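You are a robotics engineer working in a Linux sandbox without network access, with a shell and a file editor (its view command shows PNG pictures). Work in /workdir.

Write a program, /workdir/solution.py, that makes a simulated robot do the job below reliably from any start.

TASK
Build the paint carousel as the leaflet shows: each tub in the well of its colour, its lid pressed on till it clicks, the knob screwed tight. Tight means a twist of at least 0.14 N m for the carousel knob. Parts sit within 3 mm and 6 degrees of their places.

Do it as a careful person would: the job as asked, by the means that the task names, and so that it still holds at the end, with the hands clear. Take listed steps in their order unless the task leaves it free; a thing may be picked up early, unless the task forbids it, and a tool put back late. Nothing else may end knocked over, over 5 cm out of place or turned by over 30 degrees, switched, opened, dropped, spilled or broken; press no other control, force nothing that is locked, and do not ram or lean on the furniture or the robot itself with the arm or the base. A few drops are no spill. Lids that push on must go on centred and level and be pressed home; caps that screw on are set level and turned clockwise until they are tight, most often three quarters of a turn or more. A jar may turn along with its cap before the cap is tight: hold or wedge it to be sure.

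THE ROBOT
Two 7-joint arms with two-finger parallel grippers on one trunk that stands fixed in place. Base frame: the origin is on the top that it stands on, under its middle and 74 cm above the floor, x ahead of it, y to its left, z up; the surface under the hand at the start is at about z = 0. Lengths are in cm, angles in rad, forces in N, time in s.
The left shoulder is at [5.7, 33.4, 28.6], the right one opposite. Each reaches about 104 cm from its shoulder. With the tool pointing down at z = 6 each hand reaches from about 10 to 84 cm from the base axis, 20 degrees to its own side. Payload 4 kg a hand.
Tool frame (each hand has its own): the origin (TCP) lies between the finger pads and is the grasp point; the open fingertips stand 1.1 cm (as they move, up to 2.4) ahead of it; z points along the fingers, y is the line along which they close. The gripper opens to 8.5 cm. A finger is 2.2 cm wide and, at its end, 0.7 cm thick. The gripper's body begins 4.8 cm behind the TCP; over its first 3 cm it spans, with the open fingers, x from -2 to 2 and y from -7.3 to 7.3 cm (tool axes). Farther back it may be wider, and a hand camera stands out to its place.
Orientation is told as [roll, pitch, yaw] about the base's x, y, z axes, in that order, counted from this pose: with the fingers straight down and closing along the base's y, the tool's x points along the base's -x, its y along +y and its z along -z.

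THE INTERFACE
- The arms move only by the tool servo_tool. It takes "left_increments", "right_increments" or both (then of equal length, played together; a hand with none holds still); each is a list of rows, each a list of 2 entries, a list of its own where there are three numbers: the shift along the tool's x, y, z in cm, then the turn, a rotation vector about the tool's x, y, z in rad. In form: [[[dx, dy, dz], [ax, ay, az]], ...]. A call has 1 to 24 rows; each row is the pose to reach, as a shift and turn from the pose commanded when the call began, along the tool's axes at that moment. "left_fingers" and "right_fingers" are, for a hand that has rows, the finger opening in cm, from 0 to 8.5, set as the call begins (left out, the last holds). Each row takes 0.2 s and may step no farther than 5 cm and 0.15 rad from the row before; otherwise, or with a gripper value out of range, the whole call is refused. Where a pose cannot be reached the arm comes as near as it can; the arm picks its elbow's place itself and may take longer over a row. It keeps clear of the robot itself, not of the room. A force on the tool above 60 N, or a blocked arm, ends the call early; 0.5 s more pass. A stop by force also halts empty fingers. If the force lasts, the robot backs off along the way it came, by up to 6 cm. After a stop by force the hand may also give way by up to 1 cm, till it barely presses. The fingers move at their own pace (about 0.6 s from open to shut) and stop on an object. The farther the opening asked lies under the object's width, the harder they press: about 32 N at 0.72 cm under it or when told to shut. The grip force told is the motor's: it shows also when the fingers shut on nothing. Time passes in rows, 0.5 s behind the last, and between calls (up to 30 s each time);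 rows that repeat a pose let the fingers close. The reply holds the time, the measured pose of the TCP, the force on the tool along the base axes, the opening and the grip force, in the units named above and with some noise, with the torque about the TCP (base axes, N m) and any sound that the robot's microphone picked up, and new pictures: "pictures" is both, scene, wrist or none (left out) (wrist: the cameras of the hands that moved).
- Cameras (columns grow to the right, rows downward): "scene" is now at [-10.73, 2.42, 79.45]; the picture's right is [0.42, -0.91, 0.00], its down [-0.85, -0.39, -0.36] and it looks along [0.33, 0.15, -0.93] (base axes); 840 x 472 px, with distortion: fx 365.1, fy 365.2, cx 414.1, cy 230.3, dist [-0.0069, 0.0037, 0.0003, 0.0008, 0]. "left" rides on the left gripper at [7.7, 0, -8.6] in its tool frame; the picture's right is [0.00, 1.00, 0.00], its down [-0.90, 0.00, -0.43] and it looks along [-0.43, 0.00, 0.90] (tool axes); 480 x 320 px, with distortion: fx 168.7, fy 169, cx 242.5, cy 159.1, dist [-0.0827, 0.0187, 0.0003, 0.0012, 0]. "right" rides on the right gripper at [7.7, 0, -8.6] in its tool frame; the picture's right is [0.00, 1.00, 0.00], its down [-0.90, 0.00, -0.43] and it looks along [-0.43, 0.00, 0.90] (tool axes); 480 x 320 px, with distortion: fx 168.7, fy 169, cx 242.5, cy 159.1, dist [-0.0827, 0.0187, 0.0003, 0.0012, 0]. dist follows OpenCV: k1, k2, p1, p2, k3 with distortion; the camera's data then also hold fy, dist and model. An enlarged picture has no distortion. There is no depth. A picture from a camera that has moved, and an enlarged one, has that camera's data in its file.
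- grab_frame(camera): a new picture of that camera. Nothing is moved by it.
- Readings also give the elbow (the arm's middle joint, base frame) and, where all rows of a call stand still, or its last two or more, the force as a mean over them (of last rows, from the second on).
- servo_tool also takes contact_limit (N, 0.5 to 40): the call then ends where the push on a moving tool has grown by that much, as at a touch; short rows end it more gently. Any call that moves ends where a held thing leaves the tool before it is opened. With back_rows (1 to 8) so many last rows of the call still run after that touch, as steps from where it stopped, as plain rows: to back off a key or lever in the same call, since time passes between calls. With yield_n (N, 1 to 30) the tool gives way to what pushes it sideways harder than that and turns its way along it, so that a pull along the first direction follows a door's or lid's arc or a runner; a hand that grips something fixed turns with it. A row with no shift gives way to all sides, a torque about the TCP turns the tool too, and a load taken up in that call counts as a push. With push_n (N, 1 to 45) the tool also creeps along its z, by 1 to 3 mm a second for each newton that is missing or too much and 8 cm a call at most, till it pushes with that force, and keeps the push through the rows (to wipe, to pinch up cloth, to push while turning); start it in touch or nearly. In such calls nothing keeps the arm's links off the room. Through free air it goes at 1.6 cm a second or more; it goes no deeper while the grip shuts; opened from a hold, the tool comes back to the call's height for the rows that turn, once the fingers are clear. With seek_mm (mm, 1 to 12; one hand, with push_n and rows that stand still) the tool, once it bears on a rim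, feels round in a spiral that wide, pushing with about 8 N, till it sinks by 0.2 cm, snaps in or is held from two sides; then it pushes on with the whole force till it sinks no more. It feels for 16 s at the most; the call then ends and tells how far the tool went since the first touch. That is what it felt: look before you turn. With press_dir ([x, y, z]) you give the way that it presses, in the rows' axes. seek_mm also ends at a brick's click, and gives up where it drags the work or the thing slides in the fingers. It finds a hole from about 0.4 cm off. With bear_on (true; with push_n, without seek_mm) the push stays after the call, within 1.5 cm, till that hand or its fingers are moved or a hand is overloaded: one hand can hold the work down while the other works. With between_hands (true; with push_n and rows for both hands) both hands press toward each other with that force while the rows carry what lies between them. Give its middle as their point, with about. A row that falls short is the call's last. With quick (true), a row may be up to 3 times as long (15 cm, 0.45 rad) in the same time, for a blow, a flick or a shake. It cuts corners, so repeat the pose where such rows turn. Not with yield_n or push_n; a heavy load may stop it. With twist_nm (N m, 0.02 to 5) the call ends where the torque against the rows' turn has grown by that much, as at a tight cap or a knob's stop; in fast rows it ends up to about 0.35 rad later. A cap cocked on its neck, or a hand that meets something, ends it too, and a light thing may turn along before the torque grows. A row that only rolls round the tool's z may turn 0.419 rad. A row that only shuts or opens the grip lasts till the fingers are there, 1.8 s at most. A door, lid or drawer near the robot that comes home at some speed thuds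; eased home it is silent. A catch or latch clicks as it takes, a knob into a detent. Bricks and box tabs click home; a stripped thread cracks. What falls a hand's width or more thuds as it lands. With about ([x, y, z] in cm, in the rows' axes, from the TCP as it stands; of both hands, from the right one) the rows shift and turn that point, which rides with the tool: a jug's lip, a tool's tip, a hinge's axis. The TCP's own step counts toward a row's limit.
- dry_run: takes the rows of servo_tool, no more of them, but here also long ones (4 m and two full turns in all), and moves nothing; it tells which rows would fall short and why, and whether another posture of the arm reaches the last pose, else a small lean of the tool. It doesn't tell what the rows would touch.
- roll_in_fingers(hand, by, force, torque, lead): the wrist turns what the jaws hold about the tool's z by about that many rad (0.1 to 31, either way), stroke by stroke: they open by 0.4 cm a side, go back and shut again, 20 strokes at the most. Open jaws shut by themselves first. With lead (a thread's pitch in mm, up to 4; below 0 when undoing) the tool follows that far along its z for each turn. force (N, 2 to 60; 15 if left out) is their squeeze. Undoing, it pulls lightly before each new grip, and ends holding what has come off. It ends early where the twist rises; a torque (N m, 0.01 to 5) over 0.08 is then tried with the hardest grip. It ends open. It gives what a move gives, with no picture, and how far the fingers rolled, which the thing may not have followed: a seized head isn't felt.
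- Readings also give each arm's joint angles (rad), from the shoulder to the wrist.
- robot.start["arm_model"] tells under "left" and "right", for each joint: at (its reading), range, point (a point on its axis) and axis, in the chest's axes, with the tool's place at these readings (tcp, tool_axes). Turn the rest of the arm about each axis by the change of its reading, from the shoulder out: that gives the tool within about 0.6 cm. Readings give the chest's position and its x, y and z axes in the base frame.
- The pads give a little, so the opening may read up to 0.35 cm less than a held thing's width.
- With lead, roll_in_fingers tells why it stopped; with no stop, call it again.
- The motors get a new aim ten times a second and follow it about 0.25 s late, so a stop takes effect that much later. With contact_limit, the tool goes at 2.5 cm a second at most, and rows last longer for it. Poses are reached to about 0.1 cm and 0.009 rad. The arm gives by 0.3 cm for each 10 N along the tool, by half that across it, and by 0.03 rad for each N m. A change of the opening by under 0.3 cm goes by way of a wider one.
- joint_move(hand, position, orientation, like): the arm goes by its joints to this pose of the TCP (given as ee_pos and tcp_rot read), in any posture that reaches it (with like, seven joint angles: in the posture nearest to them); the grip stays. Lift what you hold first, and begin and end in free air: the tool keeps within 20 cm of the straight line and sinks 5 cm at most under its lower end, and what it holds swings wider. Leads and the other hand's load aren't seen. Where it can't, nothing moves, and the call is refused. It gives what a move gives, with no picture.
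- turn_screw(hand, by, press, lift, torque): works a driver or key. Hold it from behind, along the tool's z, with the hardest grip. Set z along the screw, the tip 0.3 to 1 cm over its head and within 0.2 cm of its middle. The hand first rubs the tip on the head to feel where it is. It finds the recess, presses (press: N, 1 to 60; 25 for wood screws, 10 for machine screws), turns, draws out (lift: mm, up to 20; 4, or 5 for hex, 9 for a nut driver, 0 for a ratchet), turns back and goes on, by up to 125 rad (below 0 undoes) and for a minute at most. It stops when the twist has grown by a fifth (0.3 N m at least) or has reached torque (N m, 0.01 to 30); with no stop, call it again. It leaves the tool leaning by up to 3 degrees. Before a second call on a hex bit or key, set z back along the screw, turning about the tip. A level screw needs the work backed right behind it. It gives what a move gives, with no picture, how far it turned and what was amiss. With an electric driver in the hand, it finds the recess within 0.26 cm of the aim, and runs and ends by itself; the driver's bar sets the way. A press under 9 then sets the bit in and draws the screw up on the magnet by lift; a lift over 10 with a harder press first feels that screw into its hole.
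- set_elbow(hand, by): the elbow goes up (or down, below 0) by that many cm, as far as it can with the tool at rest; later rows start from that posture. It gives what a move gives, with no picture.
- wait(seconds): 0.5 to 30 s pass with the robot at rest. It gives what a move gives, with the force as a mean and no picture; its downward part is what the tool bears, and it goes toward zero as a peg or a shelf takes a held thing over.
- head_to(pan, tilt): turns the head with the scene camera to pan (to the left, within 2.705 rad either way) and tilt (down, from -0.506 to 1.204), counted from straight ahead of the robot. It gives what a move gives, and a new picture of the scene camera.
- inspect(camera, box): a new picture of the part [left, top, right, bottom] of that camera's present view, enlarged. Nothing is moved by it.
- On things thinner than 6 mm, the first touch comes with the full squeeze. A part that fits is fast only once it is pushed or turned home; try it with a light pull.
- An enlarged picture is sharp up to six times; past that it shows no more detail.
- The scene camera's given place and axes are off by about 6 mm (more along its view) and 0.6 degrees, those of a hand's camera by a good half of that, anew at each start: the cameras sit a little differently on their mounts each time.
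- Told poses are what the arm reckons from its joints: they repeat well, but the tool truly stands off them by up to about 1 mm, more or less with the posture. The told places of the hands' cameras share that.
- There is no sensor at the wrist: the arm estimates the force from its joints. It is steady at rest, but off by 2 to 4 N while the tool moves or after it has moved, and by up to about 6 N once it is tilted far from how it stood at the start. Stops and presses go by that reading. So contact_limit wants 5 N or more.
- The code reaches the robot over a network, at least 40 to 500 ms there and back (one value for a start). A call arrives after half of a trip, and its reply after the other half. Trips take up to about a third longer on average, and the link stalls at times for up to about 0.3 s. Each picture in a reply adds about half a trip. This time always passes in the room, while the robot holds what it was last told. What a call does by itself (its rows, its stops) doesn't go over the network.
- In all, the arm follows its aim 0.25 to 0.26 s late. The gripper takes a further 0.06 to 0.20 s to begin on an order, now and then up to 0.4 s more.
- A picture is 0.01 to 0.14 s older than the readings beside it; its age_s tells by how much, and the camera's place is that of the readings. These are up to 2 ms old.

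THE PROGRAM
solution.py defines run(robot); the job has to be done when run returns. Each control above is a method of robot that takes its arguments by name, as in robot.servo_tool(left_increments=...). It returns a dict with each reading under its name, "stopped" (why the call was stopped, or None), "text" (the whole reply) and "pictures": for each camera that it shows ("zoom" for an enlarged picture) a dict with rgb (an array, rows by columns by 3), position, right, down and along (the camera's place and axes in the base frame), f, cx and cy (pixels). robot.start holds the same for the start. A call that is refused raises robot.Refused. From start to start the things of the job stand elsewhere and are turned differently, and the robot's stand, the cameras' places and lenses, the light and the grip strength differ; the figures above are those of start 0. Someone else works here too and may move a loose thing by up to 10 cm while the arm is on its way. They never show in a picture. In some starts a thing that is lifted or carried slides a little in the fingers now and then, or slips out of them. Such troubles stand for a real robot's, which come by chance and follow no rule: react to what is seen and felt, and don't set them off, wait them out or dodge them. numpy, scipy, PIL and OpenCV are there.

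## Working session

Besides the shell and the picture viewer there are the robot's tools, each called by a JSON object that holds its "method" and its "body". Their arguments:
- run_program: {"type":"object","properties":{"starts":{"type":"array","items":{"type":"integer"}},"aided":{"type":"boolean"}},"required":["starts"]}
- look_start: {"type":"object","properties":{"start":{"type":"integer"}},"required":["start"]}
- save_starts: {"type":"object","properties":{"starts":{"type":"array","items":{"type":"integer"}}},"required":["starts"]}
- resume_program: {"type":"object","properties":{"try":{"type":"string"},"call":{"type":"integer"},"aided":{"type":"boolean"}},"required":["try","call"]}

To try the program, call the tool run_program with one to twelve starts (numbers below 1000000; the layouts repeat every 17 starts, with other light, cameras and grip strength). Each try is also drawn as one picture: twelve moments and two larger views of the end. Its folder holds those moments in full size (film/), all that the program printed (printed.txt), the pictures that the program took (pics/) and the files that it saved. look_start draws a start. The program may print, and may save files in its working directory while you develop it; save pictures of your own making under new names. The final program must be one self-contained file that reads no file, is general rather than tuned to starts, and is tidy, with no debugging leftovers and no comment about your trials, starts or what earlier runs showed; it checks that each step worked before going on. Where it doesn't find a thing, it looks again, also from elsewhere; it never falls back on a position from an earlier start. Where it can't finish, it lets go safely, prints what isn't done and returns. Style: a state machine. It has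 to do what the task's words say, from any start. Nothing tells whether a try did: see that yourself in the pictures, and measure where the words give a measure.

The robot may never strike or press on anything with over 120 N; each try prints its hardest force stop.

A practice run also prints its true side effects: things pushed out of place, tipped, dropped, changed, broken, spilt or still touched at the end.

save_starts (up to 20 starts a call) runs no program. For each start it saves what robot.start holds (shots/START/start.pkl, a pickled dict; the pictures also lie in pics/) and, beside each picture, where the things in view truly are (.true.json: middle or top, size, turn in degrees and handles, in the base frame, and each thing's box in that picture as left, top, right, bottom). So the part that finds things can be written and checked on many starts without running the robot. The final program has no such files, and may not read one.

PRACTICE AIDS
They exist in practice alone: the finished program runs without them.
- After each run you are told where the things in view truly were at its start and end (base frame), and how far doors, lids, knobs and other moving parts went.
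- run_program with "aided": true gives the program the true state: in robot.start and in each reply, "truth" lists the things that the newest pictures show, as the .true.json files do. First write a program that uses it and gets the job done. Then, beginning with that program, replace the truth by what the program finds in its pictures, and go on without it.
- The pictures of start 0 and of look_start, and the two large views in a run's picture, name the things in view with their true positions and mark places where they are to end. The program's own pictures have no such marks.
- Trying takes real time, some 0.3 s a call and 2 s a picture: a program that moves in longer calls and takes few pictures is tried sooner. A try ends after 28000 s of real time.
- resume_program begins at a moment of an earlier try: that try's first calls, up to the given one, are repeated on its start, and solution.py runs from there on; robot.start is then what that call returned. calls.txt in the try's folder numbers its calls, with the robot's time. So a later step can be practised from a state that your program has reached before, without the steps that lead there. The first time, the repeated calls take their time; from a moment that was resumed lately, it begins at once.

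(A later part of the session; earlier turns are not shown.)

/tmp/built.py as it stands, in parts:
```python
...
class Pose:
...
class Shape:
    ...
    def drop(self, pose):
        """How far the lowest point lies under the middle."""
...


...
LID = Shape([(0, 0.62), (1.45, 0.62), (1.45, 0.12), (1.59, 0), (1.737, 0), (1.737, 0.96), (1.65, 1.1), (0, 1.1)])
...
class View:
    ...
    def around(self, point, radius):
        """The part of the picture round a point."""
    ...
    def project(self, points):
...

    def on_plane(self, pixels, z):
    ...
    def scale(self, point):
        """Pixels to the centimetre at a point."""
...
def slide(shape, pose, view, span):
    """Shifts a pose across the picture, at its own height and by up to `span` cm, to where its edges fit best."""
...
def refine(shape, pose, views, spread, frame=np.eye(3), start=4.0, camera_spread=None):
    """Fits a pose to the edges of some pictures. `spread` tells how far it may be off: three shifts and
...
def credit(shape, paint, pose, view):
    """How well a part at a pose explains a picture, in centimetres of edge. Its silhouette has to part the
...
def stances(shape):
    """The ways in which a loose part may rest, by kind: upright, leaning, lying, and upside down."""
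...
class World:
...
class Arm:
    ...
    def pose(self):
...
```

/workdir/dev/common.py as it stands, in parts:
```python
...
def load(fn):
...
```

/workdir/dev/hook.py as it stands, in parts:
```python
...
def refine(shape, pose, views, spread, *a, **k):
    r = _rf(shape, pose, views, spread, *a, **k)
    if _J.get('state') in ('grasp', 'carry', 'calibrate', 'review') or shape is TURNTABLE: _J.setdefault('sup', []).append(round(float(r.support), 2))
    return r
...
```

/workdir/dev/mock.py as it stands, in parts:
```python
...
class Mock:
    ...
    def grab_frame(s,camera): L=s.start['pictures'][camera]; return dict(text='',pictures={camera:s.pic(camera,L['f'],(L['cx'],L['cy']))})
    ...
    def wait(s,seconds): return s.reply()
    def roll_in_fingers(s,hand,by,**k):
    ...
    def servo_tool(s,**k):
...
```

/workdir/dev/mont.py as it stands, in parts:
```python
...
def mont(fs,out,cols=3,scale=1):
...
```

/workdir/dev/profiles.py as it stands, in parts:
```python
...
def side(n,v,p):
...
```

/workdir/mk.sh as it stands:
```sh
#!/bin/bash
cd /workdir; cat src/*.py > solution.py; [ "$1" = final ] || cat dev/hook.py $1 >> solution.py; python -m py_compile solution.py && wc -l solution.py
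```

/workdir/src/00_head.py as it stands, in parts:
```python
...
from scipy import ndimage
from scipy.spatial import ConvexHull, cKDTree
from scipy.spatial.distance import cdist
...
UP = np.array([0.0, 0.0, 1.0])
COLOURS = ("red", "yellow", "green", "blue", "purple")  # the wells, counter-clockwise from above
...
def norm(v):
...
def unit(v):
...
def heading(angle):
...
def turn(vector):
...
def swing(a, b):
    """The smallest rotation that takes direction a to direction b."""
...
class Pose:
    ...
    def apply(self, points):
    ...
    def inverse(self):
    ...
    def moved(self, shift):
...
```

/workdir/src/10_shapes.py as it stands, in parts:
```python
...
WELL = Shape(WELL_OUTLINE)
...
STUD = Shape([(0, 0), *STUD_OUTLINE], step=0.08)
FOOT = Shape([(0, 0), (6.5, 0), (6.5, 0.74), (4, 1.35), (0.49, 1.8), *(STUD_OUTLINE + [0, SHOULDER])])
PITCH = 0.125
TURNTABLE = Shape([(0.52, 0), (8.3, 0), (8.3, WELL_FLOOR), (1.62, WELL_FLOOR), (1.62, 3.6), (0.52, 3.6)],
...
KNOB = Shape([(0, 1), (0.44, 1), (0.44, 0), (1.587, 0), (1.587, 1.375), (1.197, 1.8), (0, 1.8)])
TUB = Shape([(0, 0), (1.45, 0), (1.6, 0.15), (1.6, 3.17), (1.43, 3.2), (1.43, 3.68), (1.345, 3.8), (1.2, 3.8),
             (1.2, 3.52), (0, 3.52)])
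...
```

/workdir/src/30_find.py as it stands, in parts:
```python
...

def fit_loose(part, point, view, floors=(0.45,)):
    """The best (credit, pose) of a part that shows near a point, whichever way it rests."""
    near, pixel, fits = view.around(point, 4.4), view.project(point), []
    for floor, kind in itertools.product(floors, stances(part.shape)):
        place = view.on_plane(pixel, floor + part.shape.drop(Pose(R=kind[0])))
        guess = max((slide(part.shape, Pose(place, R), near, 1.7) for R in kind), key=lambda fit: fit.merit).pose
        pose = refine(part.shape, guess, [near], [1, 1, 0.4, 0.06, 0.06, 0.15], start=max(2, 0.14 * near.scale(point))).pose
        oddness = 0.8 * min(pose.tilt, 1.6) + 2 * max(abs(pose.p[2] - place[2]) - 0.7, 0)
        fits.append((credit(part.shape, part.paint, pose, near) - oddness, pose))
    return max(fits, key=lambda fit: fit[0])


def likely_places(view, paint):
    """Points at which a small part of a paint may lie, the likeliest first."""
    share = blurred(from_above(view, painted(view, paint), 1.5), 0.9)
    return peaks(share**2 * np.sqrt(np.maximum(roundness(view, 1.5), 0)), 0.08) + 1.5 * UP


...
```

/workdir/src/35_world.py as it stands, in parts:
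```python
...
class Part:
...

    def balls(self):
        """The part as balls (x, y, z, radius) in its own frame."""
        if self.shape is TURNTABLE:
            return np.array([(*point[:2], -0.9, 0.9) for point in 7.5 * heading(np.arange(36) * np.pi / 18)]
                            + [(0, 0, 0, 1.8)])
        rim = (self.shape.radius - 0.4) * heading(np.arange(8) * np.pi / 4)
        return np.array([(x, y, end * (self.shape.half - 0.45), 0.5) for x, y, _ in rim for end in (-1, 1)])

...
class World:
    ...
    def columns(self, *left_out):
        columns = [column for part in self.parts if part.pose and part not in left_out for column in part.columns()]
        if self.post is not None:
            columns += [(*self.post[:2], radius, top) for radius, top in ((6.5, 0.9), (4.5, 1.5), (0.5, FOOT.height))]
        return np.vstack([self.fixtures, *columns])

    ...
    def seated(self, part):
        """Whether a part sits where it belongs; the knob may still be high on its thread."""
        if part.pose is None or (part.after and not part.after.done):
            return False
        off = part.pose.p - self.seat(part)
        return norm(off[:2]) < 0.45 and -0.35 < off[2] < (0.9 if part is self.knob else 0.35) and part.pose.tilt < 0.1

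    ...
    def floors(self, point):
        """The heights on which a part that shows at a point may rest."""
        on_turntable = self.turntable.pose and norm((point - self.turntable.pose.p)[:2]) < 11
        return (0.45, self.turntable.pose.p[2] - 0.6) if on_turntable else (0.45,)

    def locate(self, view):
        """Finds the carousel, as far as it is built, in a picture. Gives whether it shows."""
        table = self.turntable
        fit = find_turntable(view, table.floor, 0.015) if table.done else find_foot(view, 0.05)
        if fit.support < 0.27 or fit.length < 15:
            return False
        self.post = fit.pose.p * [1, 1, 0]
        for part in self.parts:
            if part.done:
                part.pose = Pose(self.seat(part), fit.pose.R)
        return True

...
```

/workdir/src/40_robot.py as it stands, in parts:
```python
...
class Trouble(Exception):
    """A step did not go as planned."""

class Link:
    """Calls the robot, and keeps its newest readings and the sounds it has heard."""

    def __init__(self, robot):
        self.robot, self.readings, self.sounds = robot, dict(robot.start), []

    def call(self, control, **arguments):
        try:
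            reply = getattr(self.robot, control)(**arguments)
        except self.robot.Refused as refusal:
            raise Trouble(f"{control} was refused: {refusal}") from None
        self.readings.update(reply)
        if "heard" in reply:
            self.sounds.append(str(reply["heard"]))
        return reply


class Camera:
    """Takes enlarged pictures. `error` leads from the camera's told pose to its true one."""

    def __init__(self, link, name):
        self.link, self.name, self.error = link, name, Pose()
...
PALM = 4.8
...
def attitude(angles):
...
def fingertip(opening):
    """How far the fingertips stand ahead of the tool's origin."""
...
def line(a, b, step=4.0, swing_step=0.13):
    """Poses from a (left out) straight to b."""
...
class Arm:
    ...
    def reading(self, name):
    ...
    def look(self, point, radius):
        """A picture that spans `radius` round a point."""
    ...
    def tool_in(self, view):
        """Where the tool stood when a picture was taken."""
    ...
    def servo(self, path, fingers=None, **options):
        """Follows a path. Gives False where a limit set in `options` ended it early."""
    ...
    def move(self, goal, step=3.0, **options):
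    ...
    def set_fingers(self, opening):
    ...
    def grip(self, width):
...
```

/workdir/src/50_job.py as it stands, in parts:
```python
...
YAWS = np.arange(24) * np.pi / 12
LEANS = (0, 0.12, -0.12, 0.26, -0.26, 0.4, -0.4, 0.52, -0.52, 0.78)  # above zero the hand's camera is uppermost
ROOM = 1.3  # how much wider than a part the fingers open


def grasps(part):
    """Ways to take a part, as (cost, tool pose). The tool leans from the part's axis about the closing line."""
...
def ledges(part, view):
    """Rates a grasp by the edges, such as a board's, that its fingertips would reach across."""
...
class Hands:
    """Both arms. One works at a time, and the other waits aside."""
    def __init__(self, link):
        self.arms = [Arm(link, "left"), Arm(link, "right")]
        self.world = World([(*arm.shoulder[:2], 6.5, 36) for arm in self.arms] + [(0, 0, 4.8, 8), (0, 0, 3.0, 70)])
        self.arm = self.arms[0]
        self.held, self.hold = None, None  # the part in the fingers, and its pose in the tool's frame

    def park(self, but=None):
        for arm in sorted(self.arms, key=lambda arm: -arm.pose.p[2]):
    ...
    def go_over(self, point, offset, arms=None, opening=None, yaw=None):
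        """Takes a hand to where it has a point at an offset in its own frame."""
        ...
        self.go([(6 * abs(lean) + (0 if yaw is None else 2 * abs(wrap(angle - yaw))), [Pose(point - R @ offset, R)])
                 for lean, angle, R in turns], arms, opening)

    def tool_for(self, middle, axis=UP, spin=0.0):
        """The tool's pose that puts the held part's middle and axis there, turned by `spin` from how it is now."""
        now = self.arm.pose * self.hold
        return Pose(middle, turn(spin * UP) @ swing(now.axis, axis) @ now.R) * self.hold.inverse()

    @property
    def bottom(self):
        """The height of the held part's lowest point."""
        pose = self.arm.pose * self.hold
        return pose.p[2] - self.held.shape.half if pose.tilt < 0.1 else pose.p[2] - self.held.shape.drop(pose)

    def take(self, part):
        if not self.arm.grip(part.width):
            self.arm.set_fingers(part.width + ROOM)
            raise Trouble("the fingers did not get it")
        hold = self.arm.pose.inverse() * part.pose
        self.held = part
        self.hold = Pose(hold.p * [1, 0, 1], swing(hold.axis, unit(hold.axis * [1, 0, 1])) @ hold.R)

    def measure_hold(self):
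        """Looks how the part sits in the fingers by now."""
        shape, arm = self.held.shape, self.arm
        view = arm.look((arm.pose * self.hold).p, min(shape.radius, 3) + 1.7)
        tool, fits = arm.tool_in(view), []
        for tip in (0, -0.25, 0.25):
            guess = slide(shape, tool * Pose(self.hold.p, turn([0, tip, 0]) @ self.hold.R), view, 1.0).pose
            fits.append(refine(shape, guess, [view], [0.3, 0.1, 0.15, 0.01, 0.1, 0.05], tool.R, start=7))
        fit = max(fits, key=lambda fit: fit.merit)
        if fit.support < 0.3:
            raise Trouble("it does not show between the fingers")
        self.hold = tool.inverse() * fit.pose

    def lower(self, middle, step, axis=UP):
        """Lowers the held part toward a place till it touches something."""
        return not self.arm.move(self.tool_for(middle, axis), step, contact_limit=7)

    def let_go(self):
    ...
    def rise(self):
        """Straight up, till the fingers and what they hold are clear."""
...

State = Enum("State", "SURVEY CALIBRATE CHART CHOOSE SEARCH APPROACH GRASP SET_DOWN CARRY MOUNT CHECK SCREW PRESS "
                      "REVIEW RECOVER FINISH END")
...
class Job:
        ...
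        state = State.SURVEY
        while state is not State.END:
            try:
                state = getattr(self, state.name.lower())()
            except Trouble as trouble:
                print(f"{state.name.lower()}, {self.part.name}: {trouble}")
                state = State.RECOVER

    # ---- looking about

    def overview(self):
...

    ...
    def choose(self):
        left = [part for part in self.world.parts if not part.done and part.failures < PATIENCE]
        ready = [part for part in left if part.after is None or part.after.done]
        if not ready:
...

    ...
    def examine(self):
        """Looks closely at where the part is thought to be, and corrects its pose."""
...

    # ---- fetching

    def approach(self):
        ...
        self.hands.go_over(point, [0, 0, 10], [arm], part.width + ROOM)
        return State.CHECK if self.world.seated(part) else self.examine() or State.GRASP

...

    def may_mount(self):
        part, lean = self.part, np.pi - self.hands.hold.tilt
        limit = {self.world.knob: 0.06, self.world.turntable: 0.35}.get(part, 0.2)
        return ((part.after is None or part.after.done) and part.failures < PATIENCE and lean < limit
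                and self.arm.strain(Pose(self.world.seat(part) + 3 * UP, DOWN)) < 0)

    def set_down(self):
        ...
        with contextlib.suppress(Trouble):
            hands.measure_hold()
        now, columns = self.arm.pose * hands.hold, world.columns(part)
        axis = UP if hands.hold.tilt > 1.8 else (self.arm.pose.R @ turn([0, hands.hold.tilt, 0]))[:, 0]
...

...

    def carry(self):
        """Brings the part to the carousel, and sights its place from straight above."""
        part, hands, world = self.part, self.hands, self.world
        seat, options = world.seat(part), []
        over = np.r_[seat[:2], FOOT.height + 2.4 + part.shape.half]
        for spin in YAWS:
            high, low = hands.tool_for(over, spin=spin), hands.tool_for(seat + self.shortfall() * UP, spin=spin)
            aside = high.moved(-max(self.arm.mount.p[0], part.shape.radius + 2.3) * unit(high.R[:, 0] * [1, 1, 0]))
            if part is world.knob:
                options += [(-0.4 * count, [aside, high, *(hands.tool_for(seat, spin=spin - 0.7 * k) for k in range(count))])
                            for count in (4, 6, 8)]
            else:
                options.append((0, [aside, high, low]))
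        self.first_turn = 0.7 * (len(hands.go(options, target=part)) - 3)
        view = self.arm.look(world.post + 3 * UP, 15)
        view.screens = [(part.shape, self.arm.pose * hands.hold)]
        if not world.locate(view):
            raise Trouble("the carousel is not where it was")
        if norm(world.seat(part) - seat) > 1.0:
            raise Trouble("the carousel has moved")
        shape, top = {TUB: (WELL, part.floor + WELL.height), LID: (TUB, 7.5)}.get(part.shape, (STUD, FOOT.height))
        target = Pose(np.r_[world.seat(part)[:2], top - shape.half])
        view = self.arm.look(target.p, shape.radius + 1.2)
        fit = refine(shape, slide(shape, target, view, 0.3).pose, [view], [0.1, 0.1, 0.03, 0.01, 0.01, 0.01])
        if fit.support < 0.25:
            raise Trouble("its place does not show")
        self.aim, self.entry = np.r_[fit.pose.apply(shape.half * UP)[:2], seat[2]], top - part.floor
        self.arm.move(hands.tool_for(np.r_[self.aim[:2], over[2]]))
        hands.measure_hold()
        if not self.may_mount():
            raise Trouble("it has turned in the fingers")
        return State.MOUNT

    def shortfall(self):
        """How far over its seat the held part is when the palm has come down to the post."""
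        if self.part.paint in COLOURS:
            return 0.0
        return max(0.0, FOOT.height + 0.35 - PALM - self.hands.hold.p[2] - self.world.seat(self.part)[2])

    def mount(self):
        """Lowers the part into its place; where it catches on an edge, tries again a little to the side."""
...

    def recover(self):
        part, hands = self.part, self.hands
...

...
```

```bash
cd /workdir; grep -n roll runs/014_start17/calls.txt; cat > solution.py <<'E'
import numpy as np
def run(robot):
    def tr():
        r=robot.grab_frame(camera='left')
        print('   ',[(t['name'][9:],t['centre'][2],t['yaw']) for t in r['truth'] if t['name'][9:] in('knob','foot')])
    def tz(): return [robot.wait(seconds=s)['left_wrist_torque'][2] for s in (.5,1,1,2)]
    def go(a,n=3,**k):
        r=robot.servo_tool(left_increments=[[[0,0,0],[0,0,a]]]*n,**k)
        print(a,k,r['left_tcp_rot'][2],r['left_wrist_torque'][2],r['left_opening'],r['left_grasp_force'],r.get('heard'),r['stopped'],tz())
    def roll(tq,by):
        r=robot.roll_in_fingers(hand='left',by=by,force=30,torque=tq,lead=1.25)
        print(tq,r['stopped'],r['fingers rolled'],r['strokes'],r.get('heard'),r['left_ee_pos'],r['left_tcp_rot'],r['left_joint angles'][6]); tr()
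    tr(); go(.04); go(.04); go(-.04)
    roll(.1,13)
    for tq in (.15,.2,.25,.3): roll(tq,1)
    go(0,left_fingers=0)
    for i in range(5): go(.04)
    tr(); go(0,left_fingers=4.4)
    for tq in (.4,.55,.8,1.2): roll(tq,1)
E
```

```text
163:163 292.0 s roll_in_fingers
166:166 353.9 s roll_in_fingers
169:169 411.8 s roll_in_fingers
```

{"method": "resume_program", "body": {"try": "014_start17", "call": 168, "aided": true}}

```text
start 17: the program ran to its end; ended at 599 s after 70 calls; force stops 0; side effects: none; picture: runs/017_start17/film.png
truly, at the start (base frame, cm): carousel foot middle [34.0, 20.0, 5.5], turned -90.0 degrees; bearing ring middle [21.6, 31.9, 1.2], turned 152.0 degrees; carousel turntable middle [35.7, 42.5, 2.7], turned -90.0 degrees; red paint tub middle [27.6, -10.0, 2.8], turned 98.0 degrees; yellow paint tub middle [28.2, -0.5, 2.8], turned 116.0 degrees; green paint tub middle [18.8, 14.0, 1.9], turned 149.0 degrees; blue paint tub middle [15.9, -6.9, 1.9], turned 156.0 degrees; purple paint tub middle [13.6, 21.6, 1.9], turned 163.0 degrees; carrying grip middle [43.4, 26.9, 1.8], turned 179.0 degrees; red tub lid middle [21.6, 4.9, 1.5], turned -91.0 degrees; yellow tub lid middle [52.9, -14.3, 0.6], turned -160.0 degrees; green tub lid middle [11.0, 2.1, 0.6], turned -14.0 degrees; blue tub lid middle [48.8, -6.7, 0.6], turned -114.0 degrees; purple tub lid middle [40.1, 9.6, 0.6], turned -84.0 degrees; carousel knob middle [21.5, 60.4, 0.9], turned -110.0 degrees; carousel leaflet middle [56.5, 20.0, 13.3], turned -90.0 degrees
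truly, at the end (base frame, cm): carousel foot middle [34.0, 20.0, 5.5], turned -91.0 degrees; carousel turntable middle [34.0, 20.0, 4.7], turned -91.0 degrees; red paint tub middle [27.6, -10.0, 2.8], turned 98.0 degrees; yellow paint tub middle [28.2, -0.5, 2.8], turned 116.0 degrees; green paint tub middle [18.8, 14.0, 1.9], turned 149.0 degrees; blue paint tub middle [15.9, -6.9, 1.9], turned 156.0 degrees; purple paint tub middle [13.6, 21.6, 1.9], turned 163.0 degrees; carrying grip middle [34.0, 20.1, 8.3], turned -172.0 degrees; red tub lid middle [21.6, 4.9, 1.5], turned -91.0 degrees; yellow tub lid middle [52.9, -14.3, 0.6], turned -160.0 degrees; green tub lid middle [11.0, 2.1, 0.6], turned -14.0 degrees; blue tub lid middle [48.8, -6.7, 0.6], turned -114.0 degrees; purple tub lid middle [40.1, 9.6, 0.6], turned -84.0 degrees; carousel knob middle [34.0, 20.0, 11.2], turned 130.0 degrees; carousel leaflet middle [56.5, 20.0, 13.3], turned -90.0 degrees; paint tub board middle [31.5, -2.5, 0.5], turned -90.0 degrees
    [('foot', 5.5, -90.0), ('knob', 11.4, -23.0)]
0.04 {} -1.089 -0.08 4.8 0.2 None None [-0.08, -0.06, -0.03, -0.05]
0.04 {} -1.129 0.03 4.8 0.1 None None [0.04, 0.06, 0.08, 0.08]
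-0.04 {} -1.094 -0.04 4.8 0.1 None None [-0.07, -0.06, -0.06, -0.05]
0.1 the twist at the wrist rose to the torque asked for 9.111 5 None [33.96, 20.0, 12.9] [0.014, 0.002, -0.281] 2.14
    [('foot', 5.5, -90.0), ('knob', 11.2, 149.0)]
0.15 the twist at the wrist rose to the torque asked for 0.035 2 None [33.98, 20.0, 12.89] [0.012, 0.001, -0.394] 2.227
    [('foot', 5.5, -90.0), ('knob', 11.2, 142.0)]
0.2 the twist at the wrist rose to the torque asked for 0.017 2 None [33.99, 20.0, 12.88] [0.009, 0.0, -0.492] 2.304
    [('foot', 5.5, -90.0), ('knob', 11.2, 137.0)]
0.25 the twist at the wrist rose to the torque asked for 0.035 2 None [33.98, 20.01, 12.87] [0.007, 0.0, -0.62] 2.402
    [('foot', 5.5, -90.0), ('knob', 11.2, 131.0)]
0.3 the twist at the wrist rose to the torque asked for 0.017 2 None [33.95, 20.04, 12.86] [0.005, 0.002, -0.667] 2.44
    [('foot', 5.5, -90.0), ('knob', 11.2, 131.0)]
0 {'left_fingers': 0} -0.667 0.05 3.12 20.0 None None [0.04, 0.02, 0.03, 0.07]
0.04 {} -0.691 0.28 3.16 19.8 None None [0.28, 0.12, 0.05, -0.02]
0.04 {} -0.733 0.12 3.16 19.4 None None [0.08, 0.17, 0.09, 0.06]
0.04 {} -0.777 -0.01 3.2 19.9 None None [-0.01, 0.01, -0.07, -0.05]
0.04 {} -0.817 0.1 3.2 19.8 None None [0.05, 0.0, -0.02, 0.04]
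0.04 {} -0.857 0.05 3.2 20.3 None None [0.03, 0.03, 0.0, -0.01]
    [('foot', 5.5, -90.0), ('knob', 11.2, 131.0)]
0 {'left_fingers': 4.4} -0.867 0.02 4.4 0.0 None None [0.06, 0.03, 0.01, 0.03]
0.4 None 0.995 2 None [33.96, 20.04, 12.9] [0.005, 0.004, -0.792] 2.445
    [('foot', 5.5, -91.0), ('knob', 11.2, 131.0)]
0.55 None 0.995 2 None [33.95, 20.05, 12.89] [0.007, -0.002, -0.724] 2.393
    [('foot', 5.5, -91.0), ('knob', 11.2, 130.0)]
0.8 None 0.995 2 None [34.04, 20.09, 13.0] [0.005, -0.007, -0.656] 2.292
    [('foot', 5.5, -91.0), ('knob', 11.2, 130.0)]
1.2 None 0.995 2 None [33.99, 20.0, 13.09] [0.007, -0.005, -0.59] 2.243
    [('foot', 5.5, -91.0), ('knob', 11.2, 130.0)]
```

```bash
cd /workdir; cat > dev/t1.py <<'E'
from common import *
np.set_printoptions(precision=2,suppress=True,linewidth=200)
ims=[]
for n in (70,77,84,91,96,97,103,111):
    v=load(glob.glob(f'runs/014_start17/v{n:03d}_*')[0]); m=v.meta; W=World([(0,0,1,1)]); part=[p for p in W.parts if p.name==m['part']][0]
    point=m['pose'][0]; near=v.around(point,4.4); floor=point[2]-.55; out=[]
    for kind in stances(LID):
        place=v.on_plane(v.project(point),floor+LID.drop(Pose(R=kind[0])))
        g=max((slide(LID,Pose(place,R),near,1.7) for R in kind),key=lambda f:f.merit).pose
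        f=refine(LID,g,[near],[1,1,.4,.06,.06,.15],start=max(2,.14*near.scale(point)))
        out.append(f"t{np.degrees(f.pose.tilt):.0f} c{credit(LID,part.paint,f.pose,near):.1f} s{f.support:.2f}")
    print(n,out); im=v.rgb.copy(); e=v.edges; 
    im2=im.copy(); u=np.rint(e[0]).astype(int); u=np.clip(u,0,v.size-1); k=e[2]>.5; im2[u[k,1],u[k,0]]=255; ims+=[np.hstack([im[50:270,130:350],im2[50:270,130:350]])]
mont(ims,'pics/a.png',3,1)
E
python dev/t1.py
```

```text
70 ['t7 c16.8 s0.65', 't26 c10.7 s0.52', 't88 c-12.6 s0.15', 't179 c18.1 s0.39', 't161 c15.0 s0.28']
77 ['t0 c20.8 s0.83', 't23 c8.6 s0.57', 't95 c-12.7 s0.16', 't179 c21.4 s0.45', 't162 c15.1 s0.39']
84 ['t0 c18.2 s0.83', 't20 c8.8 s0.54', 't81 c0.5 s0.21', 't178 c17.1 s0.36', 't157 c4.6 s0.34']
91 ['t1 c15.3 s0.74', 't23 c8.7 s0.52', 't91 c-10.8 s0.04', 't179 c16.4 s0.40', 't162 c14.3 s0.34']
96 ['t2 c15.0 s0.66', 't18 c6.9 s0.46', 't88 c-7.7 s0.20', 't179 c15.6 s0.37', 't160 c12.7 s0.32']
97 ['t0 c16.9 s0.74', 't23 c8.0 s0.53', 't91 c-6.0 s0.17', 't180 c18.0 s0.40', 't157 c14.0 s0.32']
103 ['t1 c17.5 s0.73', 't24 c8.1 s0.54', 't87 c-7.1 s0.25', 't179 c17.8 s0.39', 't160 c13.4 s0.34']
111 ['t1 c14.1 s0.77', 't23 c4.5 s0.52', 't88 c-10.6 s0.15', 't179 c14.8 s0.41', 't158 c10.2 s0.28']
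```

View /workdir/pics/a.png

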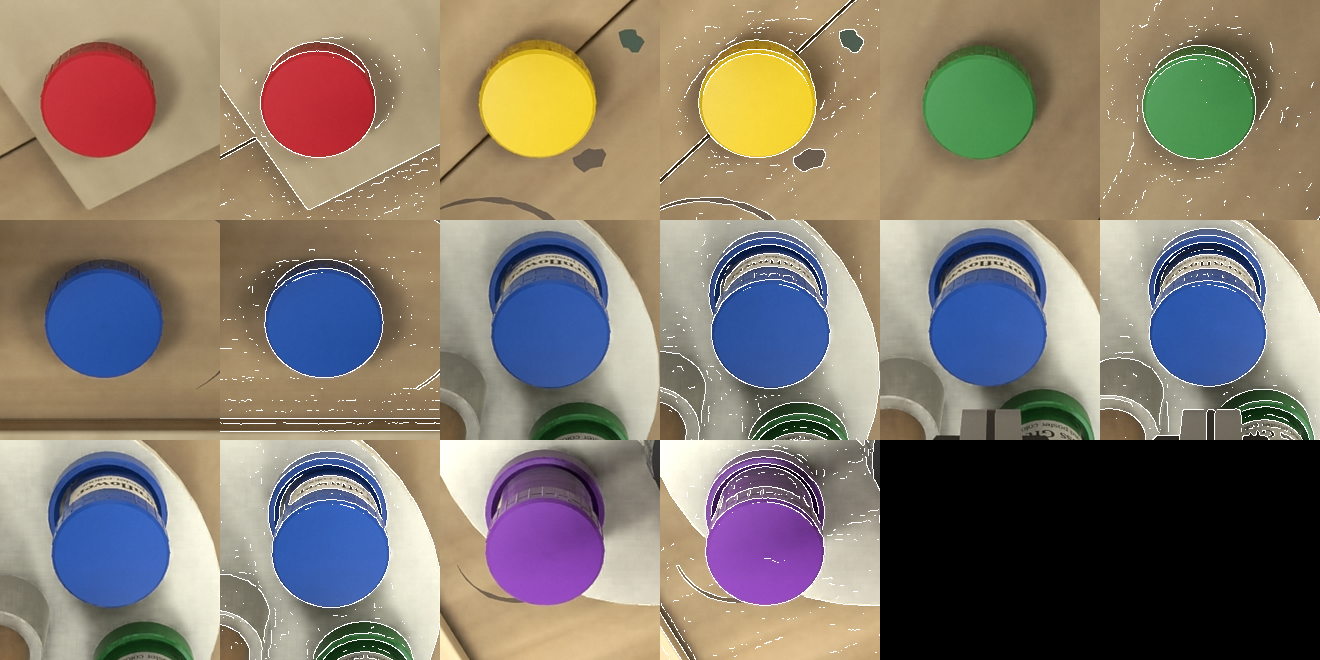

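```bash
cd /workdir; cat > /tmp/ed.py <<'E'
import sys
def sub(fn, a, b):
    s=open('/workdir/src/'+fn).read()
    assert s.count(a)==1, (fn, s.count(a), a[:60])
    open('/workdir/src/'+fn,'w').write(s.replace(a,b))
def between(fn, a, b, new):
    s=open('/workdir/src/'+fn).read()
    assert s.count(a)==1, (fn, s.count(a), a)
    i=s.index(a); j=s.index(b,i+1)
    open('/workdir/src/'+fn,'w').write(s[:i]+new+s[j:])
E
cat > /tmp/e1.py <<'E'
from ed import *
sub('00_head.py','''    @property
    def axis(self):''','''    def aligned(self, axis):
        return Pose(self.p, swing(self.axis, unit(axis)) @ self.R)

    def settled(self):
        """Upright, upside down or lying, whichever is nearest."""
        return self.aligned(self.axis * (UP if abs(self.axis[2]) > 0.7 else 1 - UP))

    @property
    def axis(self):''')
between('30_find.py','def fit_loose','def likely_places','''def fit_loose(part, point, view, floors):
    """The best (credit, pose) of a part that shows near a point, whichever way it rests."""
    shape, near, pixel, fits = part.shape, view.around(point, 4.4), view.project(point), []
    for floor, kind in itertools.product(floors, stances(shape)):
        place = view.on_plane(pixel, floor + shape.drop(Pose(R=kind[0])))
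        guess = max((slide(shape, Pose(place, R), near, 1.7) for R in kind), key=lambda fit: fit.merit).pose
        fit = refine(shape, guess, [near], [1, 1, 0.4, 0.06, 0.06, 0.15], start=max(2, 0.14 * near.scale(point)))
        oddness = 0.8 * min(fit.pose.tilt, 1.6) + 2 * max(abs(fit.pose.p[2] - place[2]) - 0.7, 0)
        fits.append((credit(shape, part.paint, fit.pose, near) - oddness, fit))
    worth, fit = max(fits, key=lambda entry: entry[0] + 6 * entry[1].support)
    return worth, fit.pose


''')
sub('35_world.py','''            columns += [(*self.post[:2], radius, top) for radius, top in ((6.5, 0.9), (4.5, 1.5), (0.5, FOOT.height))]''',
'''            columns += [(*self.post[:2], radius, top) for radius, top in FOOT_STEPS]''')
sub('10_shapes.py','PITCH = 0.125','FOOT_STEPS = ((6.5, 0.8), (5.3, 1.05), (4, 1.35), (2.3, 1.6), (0.5, FOOT.height))\nPITCH = 0.125')
between('35_world.py','        on_turntable = self','    def locate','''        if self.turntable.pose and norm((point - self.turntable.pose.p)[:2]) < 11:
            return 0.45, self.turntable.pose.p[2] - 0.6
        return (1.1,) if norm((point - self.post)[:2]) < FOOT.radius else (0.45,)

''')
J='50_job.py'
sub(J,'''        self.held, self.hold = None, None  # the part in the fingers, and its pose in the tool's frame
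''','''        self.held, self.hold = None, None  # the part in the fingers, and its pose in the tool's frame
        self.misjudged = np.zeros(3)  # how far the camera, from its slant, misplaces that part
''')
between(J,'    def take(self, part):','    def lower(self','''    def take(self, part):
        if not self.arm.grip(part.width):
            self.arm.set_fingers(part.width + ROOM)
            raise Trouble("the fingers did not get it")
        hold = self.arm.pose.inverse() * part.pose
        self.held, self.misjudged, part.fast = part, np.zeros(3), False
        self.hold = Pose(hold.p * [1, 0, 1], hold.R).aligned(hold.axis * [1, 0, 1])
        with contextlib.suppress(Trouble):
            self.misjudged = np.clip(self.seen_hold().p - hold.p, -0.3, 0.3) * [1, 0, 1]

    def seen_hold(self):
        """Looks how the part sits in the fingers by now."""
        shape, arm = self.held.shape, self.arm
        view = arm.look((arm.pose * self.hold).p, min(shape.radius, 3) + 1.7)
        tool, fits = arm.tool_in(view), []
        for tip in (0, -0.25, 0.25):
            guess = slide(shape, tool * Pose(self.hold.p, turn([0, tip, 0]) @ self.hold.R), view, 1.0).pose
            fits.append(refine(shape, guess, [view], [0.3, 0.1, 0.15, 0.01, 0.1, 0.05], tool.R, start=7))
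        fit = max(fits, key=lambda fit: fit.merit)
        if fit.support < 0.3:
            raise Trouble("it does not show between the fingers")
        return (tool.inverse() * fit.pose).moved(-self.misjudged)

''')
between(J,'State = Enum(','    # ---- looking about','''State = Enum("State", "SURVEY CALIBRATE CHART CHOOSE SEARCH APPROACH GRASP SET_DOWN CARRY RELOCATE MOUNT CHECK "
                      "SCREW UNSCREW PRESS REVIEW RECOVER FINISH END")
PATIENCE = 12  # failures with one part before it is given up
TIGHT = 0.14  # N m


class Job:
    """Each state is a method that gives the next state. Trouble in any of them leads to RECOVER."""

    def __init__(self, robot):
        self.link = Link(robot)
        self.hands, self.head = Hands(self.link), Camera(self.link, "scene")
        self.world = self.hands.world
        self.part = self.world.ring  # the part in work
        self.view = None  # the last close picture of it
        self.aim = None  # where its middle goes, as measured from close by

    @property
    def arm(self):
        return self.hands.arm

    def run(self):
        state = State.SURVEY
        while state is not State.END:
            try:
                state = getattr(self, state.name.lower())()
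            except MISHAPS as mishap:
                print(f"{state.name.lower()}, {self.part.name}: {mishap}")
                state = State.RECOVER

''')
sub('40_robot.py','''class Link:''','''MISHAPS = (Trouble, QhullError, ValueError, cv2.error)  # a picture that can't be worked out is trouble too


class Link:''')
sub('00_head.py','ConvexHull, cKDTree','ConvexHull, QhullError, cKDTree')
sub(J,'''    # ---- fetching
''','''    def sits(self):
        """Whether a look shows the part upright in its seat; its pose is corrected if so."""
        part, seat = self.part, self.world.seat(self.part)
        if part is self.world.turntable:
            self.examine()
            return self.world.seated(part)
        guess = Pose(np.r_[seat[:2], np.clip(part.pose.p[2], seat[2], seat[2] + 0.7 * (part.shape is KNOB))])
        view = self.arm.look(guess.p, part.shape.radius + 2)
        fits = [refine(part.shape, slide(part.shape, guess, view, span).pose, [view], [0.3, 0.3, 0.3, 0.03, 0.03, 0.03])
                for span in (0.3, 1.0)]
        fit = max(fits, key=lambda fit: fit.support)
        if fit.support < 0.35 or credit(part.shape, part.paint, fit.pose, view) < 0:
            return False
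        part.pose = fit.pose
        return self.world.seated(part)

    # ---- fetching
''')
between(J,'        return State.CHECK if self.world.seated(part) else','    def may_mount','''        if self.world.seated(part):
            return State.CHECK
        self.examine()
        return State.GRASP

    def grasp(self):
        """Sights the part from straight above and from the way in, then takes it and lifts it."""
        part, hands, options = self.part, self.hands, []
        ledge, back = ledges(part, self.view), 1.2 + (part.shape.height - part.grab + 0.7 if part.stands else 2.6)
        for cost, tool in grasps(part):
            above = tool.moved(-back * tool.axis)
            high = above.moved(4.5 * UP)
            aside = high.moved((part.pose.p - high.apply(self.arm.mount.p)) * [1, 1, 0])
            options += [(cost + ledge(tool) + extra, [first, high, above, tool]) for extra, first in ((0, aside), (2, high))]
        _, high, above, tool = hands.go(options, hands.arms, part.width + ROOM, part)
        planned, span = part.pose, min(part.shape.radius, 4) + 1.8
        views = [self.arm.look(planned.p, span)]
        self.arm.servo(line(self.arm.pose, high) + line(high, above, 2.5))
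        views.append(self.arm.look(planned.p, span))
        fits = [refine(part.shape, guess, views, [0.3, 0.3, 0.3, sway, sway, 0.1], start=9)
                for guess, sway in ((planned.settled(), 0.002), (planned, 0.1))]
        part.pose = fits[int(fits[1].support > fits[0].support + 0.04)].pose
        if refine(part.shape, part.pose, views[1:], [0.03] * 6, start=2).support < 0.3:
            raise Trouble("it has moved")
        tool = Pose(part.pose.p, swing(planned.axis, part.pose.axis)) * tool.moved(-planned.p)
        part.tried.append(tool)
        self.arm.move(tool.moved((0.6 - back) * tool.axis))
        for _ in range(2):
            if self.arm.move(tool, 0.3, contact_limit=7):
                break
        if norm(self.arm.pose.p - tool.p) > 0.3:
            raise Trouble("the fingers met something")
        hands.take(part)
        self.arm.move(self.arm.pose.moved(3 * UP), 0.6)
        part.tried.clear()
        part.blanks.clear()
        return State.CARRY if self.may_mount() else State.SET_DOWN

''')
sub(J,'''            hands.measure_hold()
        now''','''            hands.hold = hands.seen_hold()
        now''')
between(J,'    def carry(self):','    def recover(self):','''    def carry(self):
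        """Brings the part to the carousel, and sights its place from straight above."""
        part, hands, world = self.part, self.hands, self.world
        seat, options = world.seat(part), []
        over = np.r_[seat[:2], FOOT.height + 2.4 + part.shape.half]
        for spin in YAWS:
            high, low = hands.tool_for(over, spin=spin), hands.tool_for(seat + self.shortfall() * UP, spin=spin)
            aside = high.moved(-max(self.arm.mount.p[0], part.shape.radius + 2.3) * unit(high.R[:, 0] * [1, 1, 0]))
            turning = [hands.tool_for(seat, spin=spin - angle) for angle in FIRST_TURN[::5] if part is world.knob]
            options.append((0, [aside, high, low, *turning]))
        hands.go(options, target=part)
        if not self.sight_carousel(15):
            return State.RELOCATE
        if norm(world.seat(part) - seat) > 1.0:
            raise Trouble("the carousel has moved")
        shape, entry = part.socket
        target = Pose(np.r_[world.seat(part)[:2], part.floor + entry - shape.half])
        view = self.arm.look(target.p, shape.radius + 1.2)
        fit = refine(shape, slide(shape, target, view, 0.3).pose, [view], [0.1, 0.1, 0.03, 0.01, 0.01, 0.01])
        if fit.support < 0.25:
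            raise Trouble("its place does not show")
        self.aim = np.r_[fit.pose.apply(shape.half * UP)[:2], seat[2]]
        self.arm.move(hands.tool_for(np.r_[self.aim[:2], over[2]]))
        hands.hold = hands.seen_hold()
        if not self.may_mount():
            raise Trouble("it has turned in the fingers")
        return State.MOUNT

    def sight_carousel(self, radius):
        view = self.arm.look(self.world.post + 3 * UP, radius)
        if self.hands.held:
            view.screens = [(self.part.shape, self.arm.pose * self.hands.hold)]
        return self.world.locate(view)

    def relocate(self):
        """Looks for the carousel from higher up and from several sides."""
        for yaw in (None, 0, 2.1, -2.1):
            with contextlib.suppress(Trouble):
                self.hands.go_over(self.world.post, [8, 0, 28], yaw=yaw)
                if self.sight_carousel(24):
                    break
        raise Trouble("the carousel did not show where it was")

    def shortfall(self):
        """How far over its seat the held part is when the palm has come down to the post."""
        if self.part.paint in COLOURS:
            return 0.0
        return max(0.0, FOOT.height + 0.35 - PALM - self.hands.hold.p[2] - self.world.seat(self.part)[2])

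    def mount(self):
        """Lowers the part into its place; where it catches on an edge, tries again a little to the side."""
        part, hands, entry = self.part, self.hands, self.part.socket[1]
        rest = entry if part is self.world.knob else self.shortfall()
        passed = max(rest, entry - 1.8)
        self.link.sounds.clear()
        self.arm.move(hands.tool_for(self.aim + (entry + 0.8) * UP), 1.5)
        height = entry
        for nudge in NUDGES:
            self.arm.move(hands.tool_for(self.aim + nudge + (height + 0.4) * UP))
            hands.lower(self.aim + nudge + (passed - 0.05) * UP, 0.1)
            height = hands.bottom - part.floor
            if height < passed + 0.25:
                break
        else:
            raise Trouble("it does not go in")
        here = (self.arm.pose * hands.hold).p
        for _ in range(4 * (passed > rest)):
            if not hands.lower(np.r_[here[:2], self.aim[2] + rest + 0.1], 0.35):
                break
        if part is self.world.knob:
            with contextlib.suppress(Trouble):
                self.arm.servo([hands.tool_for(here, spin=-angle) for angle in FIRST_TURN], push_n=8, twist_nm=0.4)
        hands.let_go()
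        return State.CHECK

    def check(self):
        """Sees that the part sits in its place, and whether it has still to be made fast."""
        part = self.part
        self.hands.rise()
        part.pose = Pose(np.r_[part.pose.p[:2], min(part.pose.p[2], self.world.seat(part)[2] + 0.7)], part.pose.R)
        if not (self.sits() or self.sight_carousel(15) and self.sits()):
            self.examine()
            if not self.world.seated(part):
                raise Trouble("it does not sit in its place")
        if not part.fast and part.shape in (KNOB, LID):
            return State.SCREW if part.shape is KNOB else State.PRESS
        part.done = True
        return State.CHOOSE

    def straddle(self):
        """Sets the open fingertips round the knob."""
        part = self.part
        place = part.pose.p + (fingertip(part.width) - part.shape.half + 0.2) * UP
        tools = [Pose(place, attitude([0, 0, yaw])) for yaw in YAWS]
        _, tool = self.hands.go([(0, [tool.moved(2.5 * UP), tool]) for tool in tools], None, part.width + ROOM, part)
        self.arm.move(tool, 0.5)
        self.arm.move(tool)

    def roll(self, by, torque):
        return self.link.call("roll_in_fingers", hand=self.arm.name, by=by, force=30, torque=torque,
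                              lead=np.copysign(10 * PITCH, by))

    def screw(self):
        """Gives the knob two turns. It has to sink by them, or get tight at the end of its thread."""
        part, seat = self.part, self.world.seat(self.part)
        for _ in range(2):
            before = part.pose.p[2]
            self.straddle()
            reply = self.roll(4 * np.pi, TIGHT + 0.03)
            reckoned = before - PITCH * reply["fingers rolled"] / (2 * np.pi)
            tight = "torque asked" in (reply["stopped"] or "") and reckoned < seat[2] + 0.3
            if tight:
                self.roll(0.6, 2 * TIGHT)
            self.hands.rise()
            if not self.sits():
                return State.CHECK
            part.fast = tight and part.pose.p[2] < seat[2] + 0.3
            if part.fast:
                return State.CHECK
            if part.pose.p[2] < before - PITCH:
                return State.SCREW
        if part.pose.p[2] < seat[2] + 0.3:
            raise Trouble("it does not get tight")
        return State.UNSCREW

    def unscrew(self):
        """Takes off a knob that does not run on its thread."""
        self.straddle()
        self.roll(-6 * np.pi, 2 * TIGHT)
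        if self.arm.reading("opening") < self.part.width + 0.2:
            self.hands.take(self.part)
        raise Trouble("it did not run on its thread")

    def press(self):
        """Presses on the lid's middle with the shut fingertips. It has to click and lie low."""
        part, arm = self.part, self.arm
        top = part.pose.apply(part.shape.half * UP) + fingertip(0) * UP
        tools = [Pose(top, attitude([0, 0, yaw])) for yaw in YAWS]
        arm.set_fingers(0)
        _, tool = self.hands.go([(0, [tool.moved(1.2 * UP), tool]) for tool in tools], target=part)
        arm.move(tool.moved(-0.5 * UP), 0.15, contact_limit=6)
        home = self.world.seat(part)[2] + part.shape.half + fingertip(0)
        for force in (20, 32):
            arm.servo([arm.pose] * 8, push_n=force)
            part.fast = self.link.heard("snap", "click") and abs(arm.pose.p[2] - home + 0.25) < 0.4
            if part.fast:
                return State.CHECK
        raise Trouble("it did not click")

    # ---- ending

    def review(self):
        """Looks once more at the knob and the lids, which hold all the rest."""
        self.part = self.world.knob
        if not self.part.done or self.part.failures >= PATIENCE:
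            return State.FINISH
        self.hands.go_over(self.world.post, [self.arm.mount.p[0], 0, 18], None, 8.5)
        if not self.sight_carousel(15):
            return State.RELOCATE
        for self.part in (self.world.knob, *self.world.lids):
            if self.part.done and not self.sits():
                self.part.done = False
                raise Trouble("it no longer sits in its place")
        return State.FINISH

''')
sub(J,'''ROOM = 1.3  # how much wider than a part the fingers open
''','''ROOM = 1.3  # how much wider than a part the fingers open
NUDGES = 0.045 * np.sqrt(np.arange(16))[:, None] * heading(2.4 * np.arange(16))  # a spiral round the aim
FIRST_TURN = np.linspace(0, 2.8, 21)  # the knob is turned this far, under a light push, before it is let go
''')
sub('40_robot.py','''        return reply


class Camera''','''        return reply

    def heard(self, *words):
        return any(word in sound for word in words for sound in self.sounds)


class Camera''')
sub('35_world.py','''    def balls(self):''','''    @property
    def socket(self):
        """The shape that the part goes on or into, and how far over its seat the part first meets it."""
        return {TUB: (WELL, WELL.height), LID: (TUB, 0.5)}.get(self.shape, (STUD, FOOT.height - self.floor))

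    def balls(self):''')
E
cd /tmp && python e1.py; cd /workdir; sed -i "s/_wrap(Hands, 'measure_hold', .*/_wrap(Hands, 'seen_hold', lambda s, r: _log(f'    hold v{_N[0]}', _ps(r), 'mis', s.misjudged, 'true', _tn(s.held) in _T and s.arm.pose.inverse().apply(_T[_tn(s.held)][0])))\n_wrap(Job, 'sits', lambda s, r: _log(f'    sits v{_N[0]}', r, _ps(s.part.pose), 'true', _T.get(_tn(s.part))))/; s/'calibrate', 'review')/'calibrate', 'review', 'check')/" dev/hook.py; grep -n "def recover" -A40 src/50_job.py
```

```text
541:    def recover(self):
542-        part, hands = self.part, self.hands
543-        part.failures += 1
544-        with contextlib.suppress(Trouble):
545-            hands.rise()
546-        if hands.held and not self.arm.gripping:
547-            pose, hands.held = self.arm.pose * hands.hold, None
548-            at_seat = part.after is None or part.after.done and norm((pose.p - self.world.seat(part))[:2]) < 1
549-            part.pose = Pose(np.r_[pose.p[:2], (part.floor if at_seat else 0.45) + part.shape.half], pose.R)
550-        if hands.held:
551-            if part.failures > PATIENCE + 3:
552-                return State.FINISH
553-            return State.CARRY if self.may_mount() and part.failures % 3 else State.SET_DOWN
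554-        if len(self.world.spots) == 0:
555-            return State.SURVEY if part.failures < 5 else State.FINISH
556-        return State.CHOOSE
557-
558-    def finish(self):
559-        with contextlib.suppress(Trouble):
560-            if self.hands.held:
561-                self.arm.move(self.arm.pose.moved(-self.hands.bottom * UP), 0.3, contact_limit=7)
562-                self.hands.let_go()
563-        with contextlib.suppress(Trouble):
564-            self.hands.rise()
565-            self.hands.park()
566-        left = [part.name for part in self.world.parts if not part.done]
567-        print("Not done: " + ", ".join(left) if left else "The carousel is built.")
568-        return State.END
569-
570-
571-def run(robot):
572-    Job(robot).run()
```

```bash
cd /workdir; cat > /tmp/e2.py <<'E'
from ed import *
J='50_job.py'
sub(J,'''FIRST_TURN = np.linspace(0, 2.8, 21)  # the knob is turned this far, under a light push, before it is let go''','''STROKE = np.linspace(0, -4.2, 31)  # one clockwise turn of the wrist''')
sub(J,'spin=spin - angle) for angle in FIRST_TURN[::5]','spin=spin + angle) for angle in STROKE[::5]')
sub(J,'RELOCATE MOUNT CHECK "\n                      "SCREW','RELOCATE MOUNT THREAD "\n                      "CHECK SCREW')
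between(J,'''        if part is self.world.knob:
            with contextlib''','''        if not (self.sits()''','''        if part is self.world.knob:
            return State.THREAD
        hands.let_go()
        part.pose = Pose(self.aim, part.pose.R)
        return State.CHECK

    def thread(self):
        """Turns the knob by more than a whole turn under a light push, so that its thread catches."""
        hands, arm, width = self.hands, self.arm, self.part.width
        stroke = [hands.tool_for((arm.pose * hands.hold).p, spin=angle) for angle in STROKE]
        with contextlib.suppress(Trouble):
            arm.servo(stroke, push_n=7, twist_nm=0.4)
            arm.set_fingers(width + ROOM)
            arm.servo(stroke[::-1])
            if arm.grip(width):
                arm.servo(stroke, push_n=7, twist_nm=0.4)
        hands.let_go()
        return State.CHECK

    def check(self):
        """Sees that the part sits in its place, and whether it has still to be made fast."""
        part = self.part
        self.hands.rise()
''')
sub(J,'''        part.done = True
        return State.CHOOSE''','''        part.done = True
        self.link.sounds.clear()
        return State.CHOOSE''')
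sub(J,'''        self.link.sounds.clear()
        self.arm.move(hands''','''        self.arm.move(hands''')
sub(J,'self.held, self.misjudged, part.fast = part, np.zeros(3), False','self.held, self.misjudged = part, np.zeros(3)')
sub(J,'''        if self.world.seated(part):
            return State.CHECK''','''        if part.fast or self.world.seated(part):
            return State.CHECK''')
sub(J,'at_seat = part.after is None or part.after.done and norm','at_seat = part.due and norm')
sub(J,'''return ((part.after is None or part.after.done) and part.failures''','''return (part.due and part.failures''')
sub(J,'if part.after is None or part.after.done]','if part.due]')
sub('35_world.py','(part.after and not part.after.done)','not part.due')
sub('35_world.py','''    @property
    def stands(self):''','''    @property
    def due(self):
        return self.after is None or self.after.done

    @property
    def stands(self):''')
sub(J,'''        for self.part in (self.world.knob, *self.world.lids):
            if self.part.done and not self.sits():
                self.part.done = False''','''        for part in (self.world.knob, *self.world.lids):
            self.part = part
            if part.done and not self.sits():
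                part.done = False''')
E
cd /tmp && python e2.py; cd /workdir; ./mk.sh; (timeout 500 python dev/mock.py 0 1 > /tmp/m0.txt 2>&1 &  timeout 500 python dev/mock.py 4 1 > /tmp/m4.txt 2>&1; wait); tail -n 12 /tmp/m0.txt /tmp/m4.txt
```

```text
1624 solution.py
==> /tmp/m0.txt <==
grasp, green lid: it has moved
review, purple lid: it no longer sits in its place
review, purple lid: it no longer sits in its place
The carousel is built.
mock 0 1 time 814 not placed: []

==> /tmp/m4.txt <==
carry, blue tub: no clear way leads there
carry, blue tub: no clear way leads there
carry, blue tub: no clear way leads there
carry, blue tub: no clear way leads there
carry, blue tub: no clear way leads there
carry, blue tub: no clear way leads there
grasp, red lid: it has moved
grasp, green lid: it has moved
review, yellow lid: it no longer sits in its place
review, yellow lid: it no longer sits in its place
Not done: blue tub, blue lid
mock 4 1 time 847 not placed: ['blue paint tub', 'blue tub lid']
```

```bash
cd /workdir; cat /tmp/m4.txt | uniq -c; grep -B8 -A2 -m2 "TROUBLE" /tmp/mock/0_1/log.txt | cut -c1-200; grep -B12 -A2 -m2 "TROUBLE" /tmp/mock/4_1/log.txt | cut -c1-200
```

```text
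     12 carry, blue tub: no clear way leads there
      1 grasp, red lid: it has moved
      1 grasp, green lid: it has moved
      2 review, yellow lid: it no longer sits in its place
      1 Not done: blue tub, blue lid
      1 mock 4 1 time 847 not placed: ['blue paint tub', 'blue tub lid']
[634] CHECK yellow lid 
[636]     sits v115 True [32.2  14.45  7.65] t0.1 true None
[636]     supports [0.85, 0.85]
[636] APPROACH green lid [10.76  2.12  1.76] t1.7
[639]     at right [10.76  2.12 11.76] [-0.   -0.   -2.62] q [ 0.6  0.8 -1.3  2.1  0.9  1.1 -1.9]
[639]     fit v116 green lid 16.9 [11.17  2.22  1.22] t178.2 true None
[639] GRASP green lid 
[643]     at right [ 9.25 -8.58 11.15] [-0.03 -0.54 -1.73] q [ 0.6  1.2 -1.4  1.9  0.8  1.5 -1. ]
[645]   !!! TROUBLE grasp green lid it has moved [11.76  4.7   6.65]
[645]     supports [0.02, 0.11, 0.15]
[645] RECOVER green lid 
--
[775]     at right [35.98 12.59 18.  ] [ 0.   -0.   -1.31] q [ 0.4  1.2 -1.6  1.3  1.2  1.7  0.1]
[775]     locate v146 1 [34.02 19.98  0.  ]
[775]     sits v147 True [34.02 19.99 11.14] t0.1 true None
[775]     sits v148 True [28.19 19.98  7.67] t0.2 true None
[775]     sits v149 True [32.2  14.46  7.67] t0.1 true None
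[775]     sits v150 True [38.69 16.57  7.66] t0.1 true None
[775]     sits v151 True [38.7  23.39  7.65] t0.0 true None
[775]     sits v152 False [32.22 25.52  7.55] t0.5 true None
[775]   !!! TROUBLE review purple lid it no longer sits in its place [35.98 12.59 18.  ]
[775]     supports [0.39, 0.98, 0.98, 0.75, 0.75, 0.78, 0.78, 0.77, 0.77, 0.75, 0.75, 0.76, 0.76]
[775] RECOVER purple lid 
[453]     sits v76 True [45.52 18.96  5.6 ] t0.1 true None
[453]     supports [0.79, 0.79]
[453] APPROACH blue tub [46.07 -8.61  3.23] t1.3
[457]     at right [46.07 -8.61 13.23] [0.   0.   2.62] q [-0.1  0.9 -1.1  1.7  0.8  1.2 -1.8]
[457]     fit v77 blue tub 39.1 [46.41 -8.71  2.82] t0.1 true None
[457]     fit v77 blue lid 24.2 [45.41 -8.11  1.5 ] t174.2 true None
[457] GRASP blue tub 
[459]     at right [39.31 -5.55 12.67] [ 0.   -0.    2.72] q [ 0.   0.8 -1.1  1.8  0.9  1.1 -1.9]
[466]     hold v80 [0.01 0.   2.05] t180.0 mis [0. 0. 0.] true False
[466]     took [ 0.   -0.    2.05] t180.0 3.14 0.0
[469]     supports [0.88, 0.87, 0.88, 0.89, 0.44, 0.34]
[469] CARRY blue tub 
[469]   !!! TROUBLE carry blue tub no clear way leads there [46.39 -8.7   7.83]
[469] RECOVER blue tub 
[470] CARRY blue tub 
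[470]   !!! TROUBLE carry blue tub no clear way leads there [46.39 -8.7   9.  ]
[470] RECOVER blue tub 
[471] CARRY blue tub 
```

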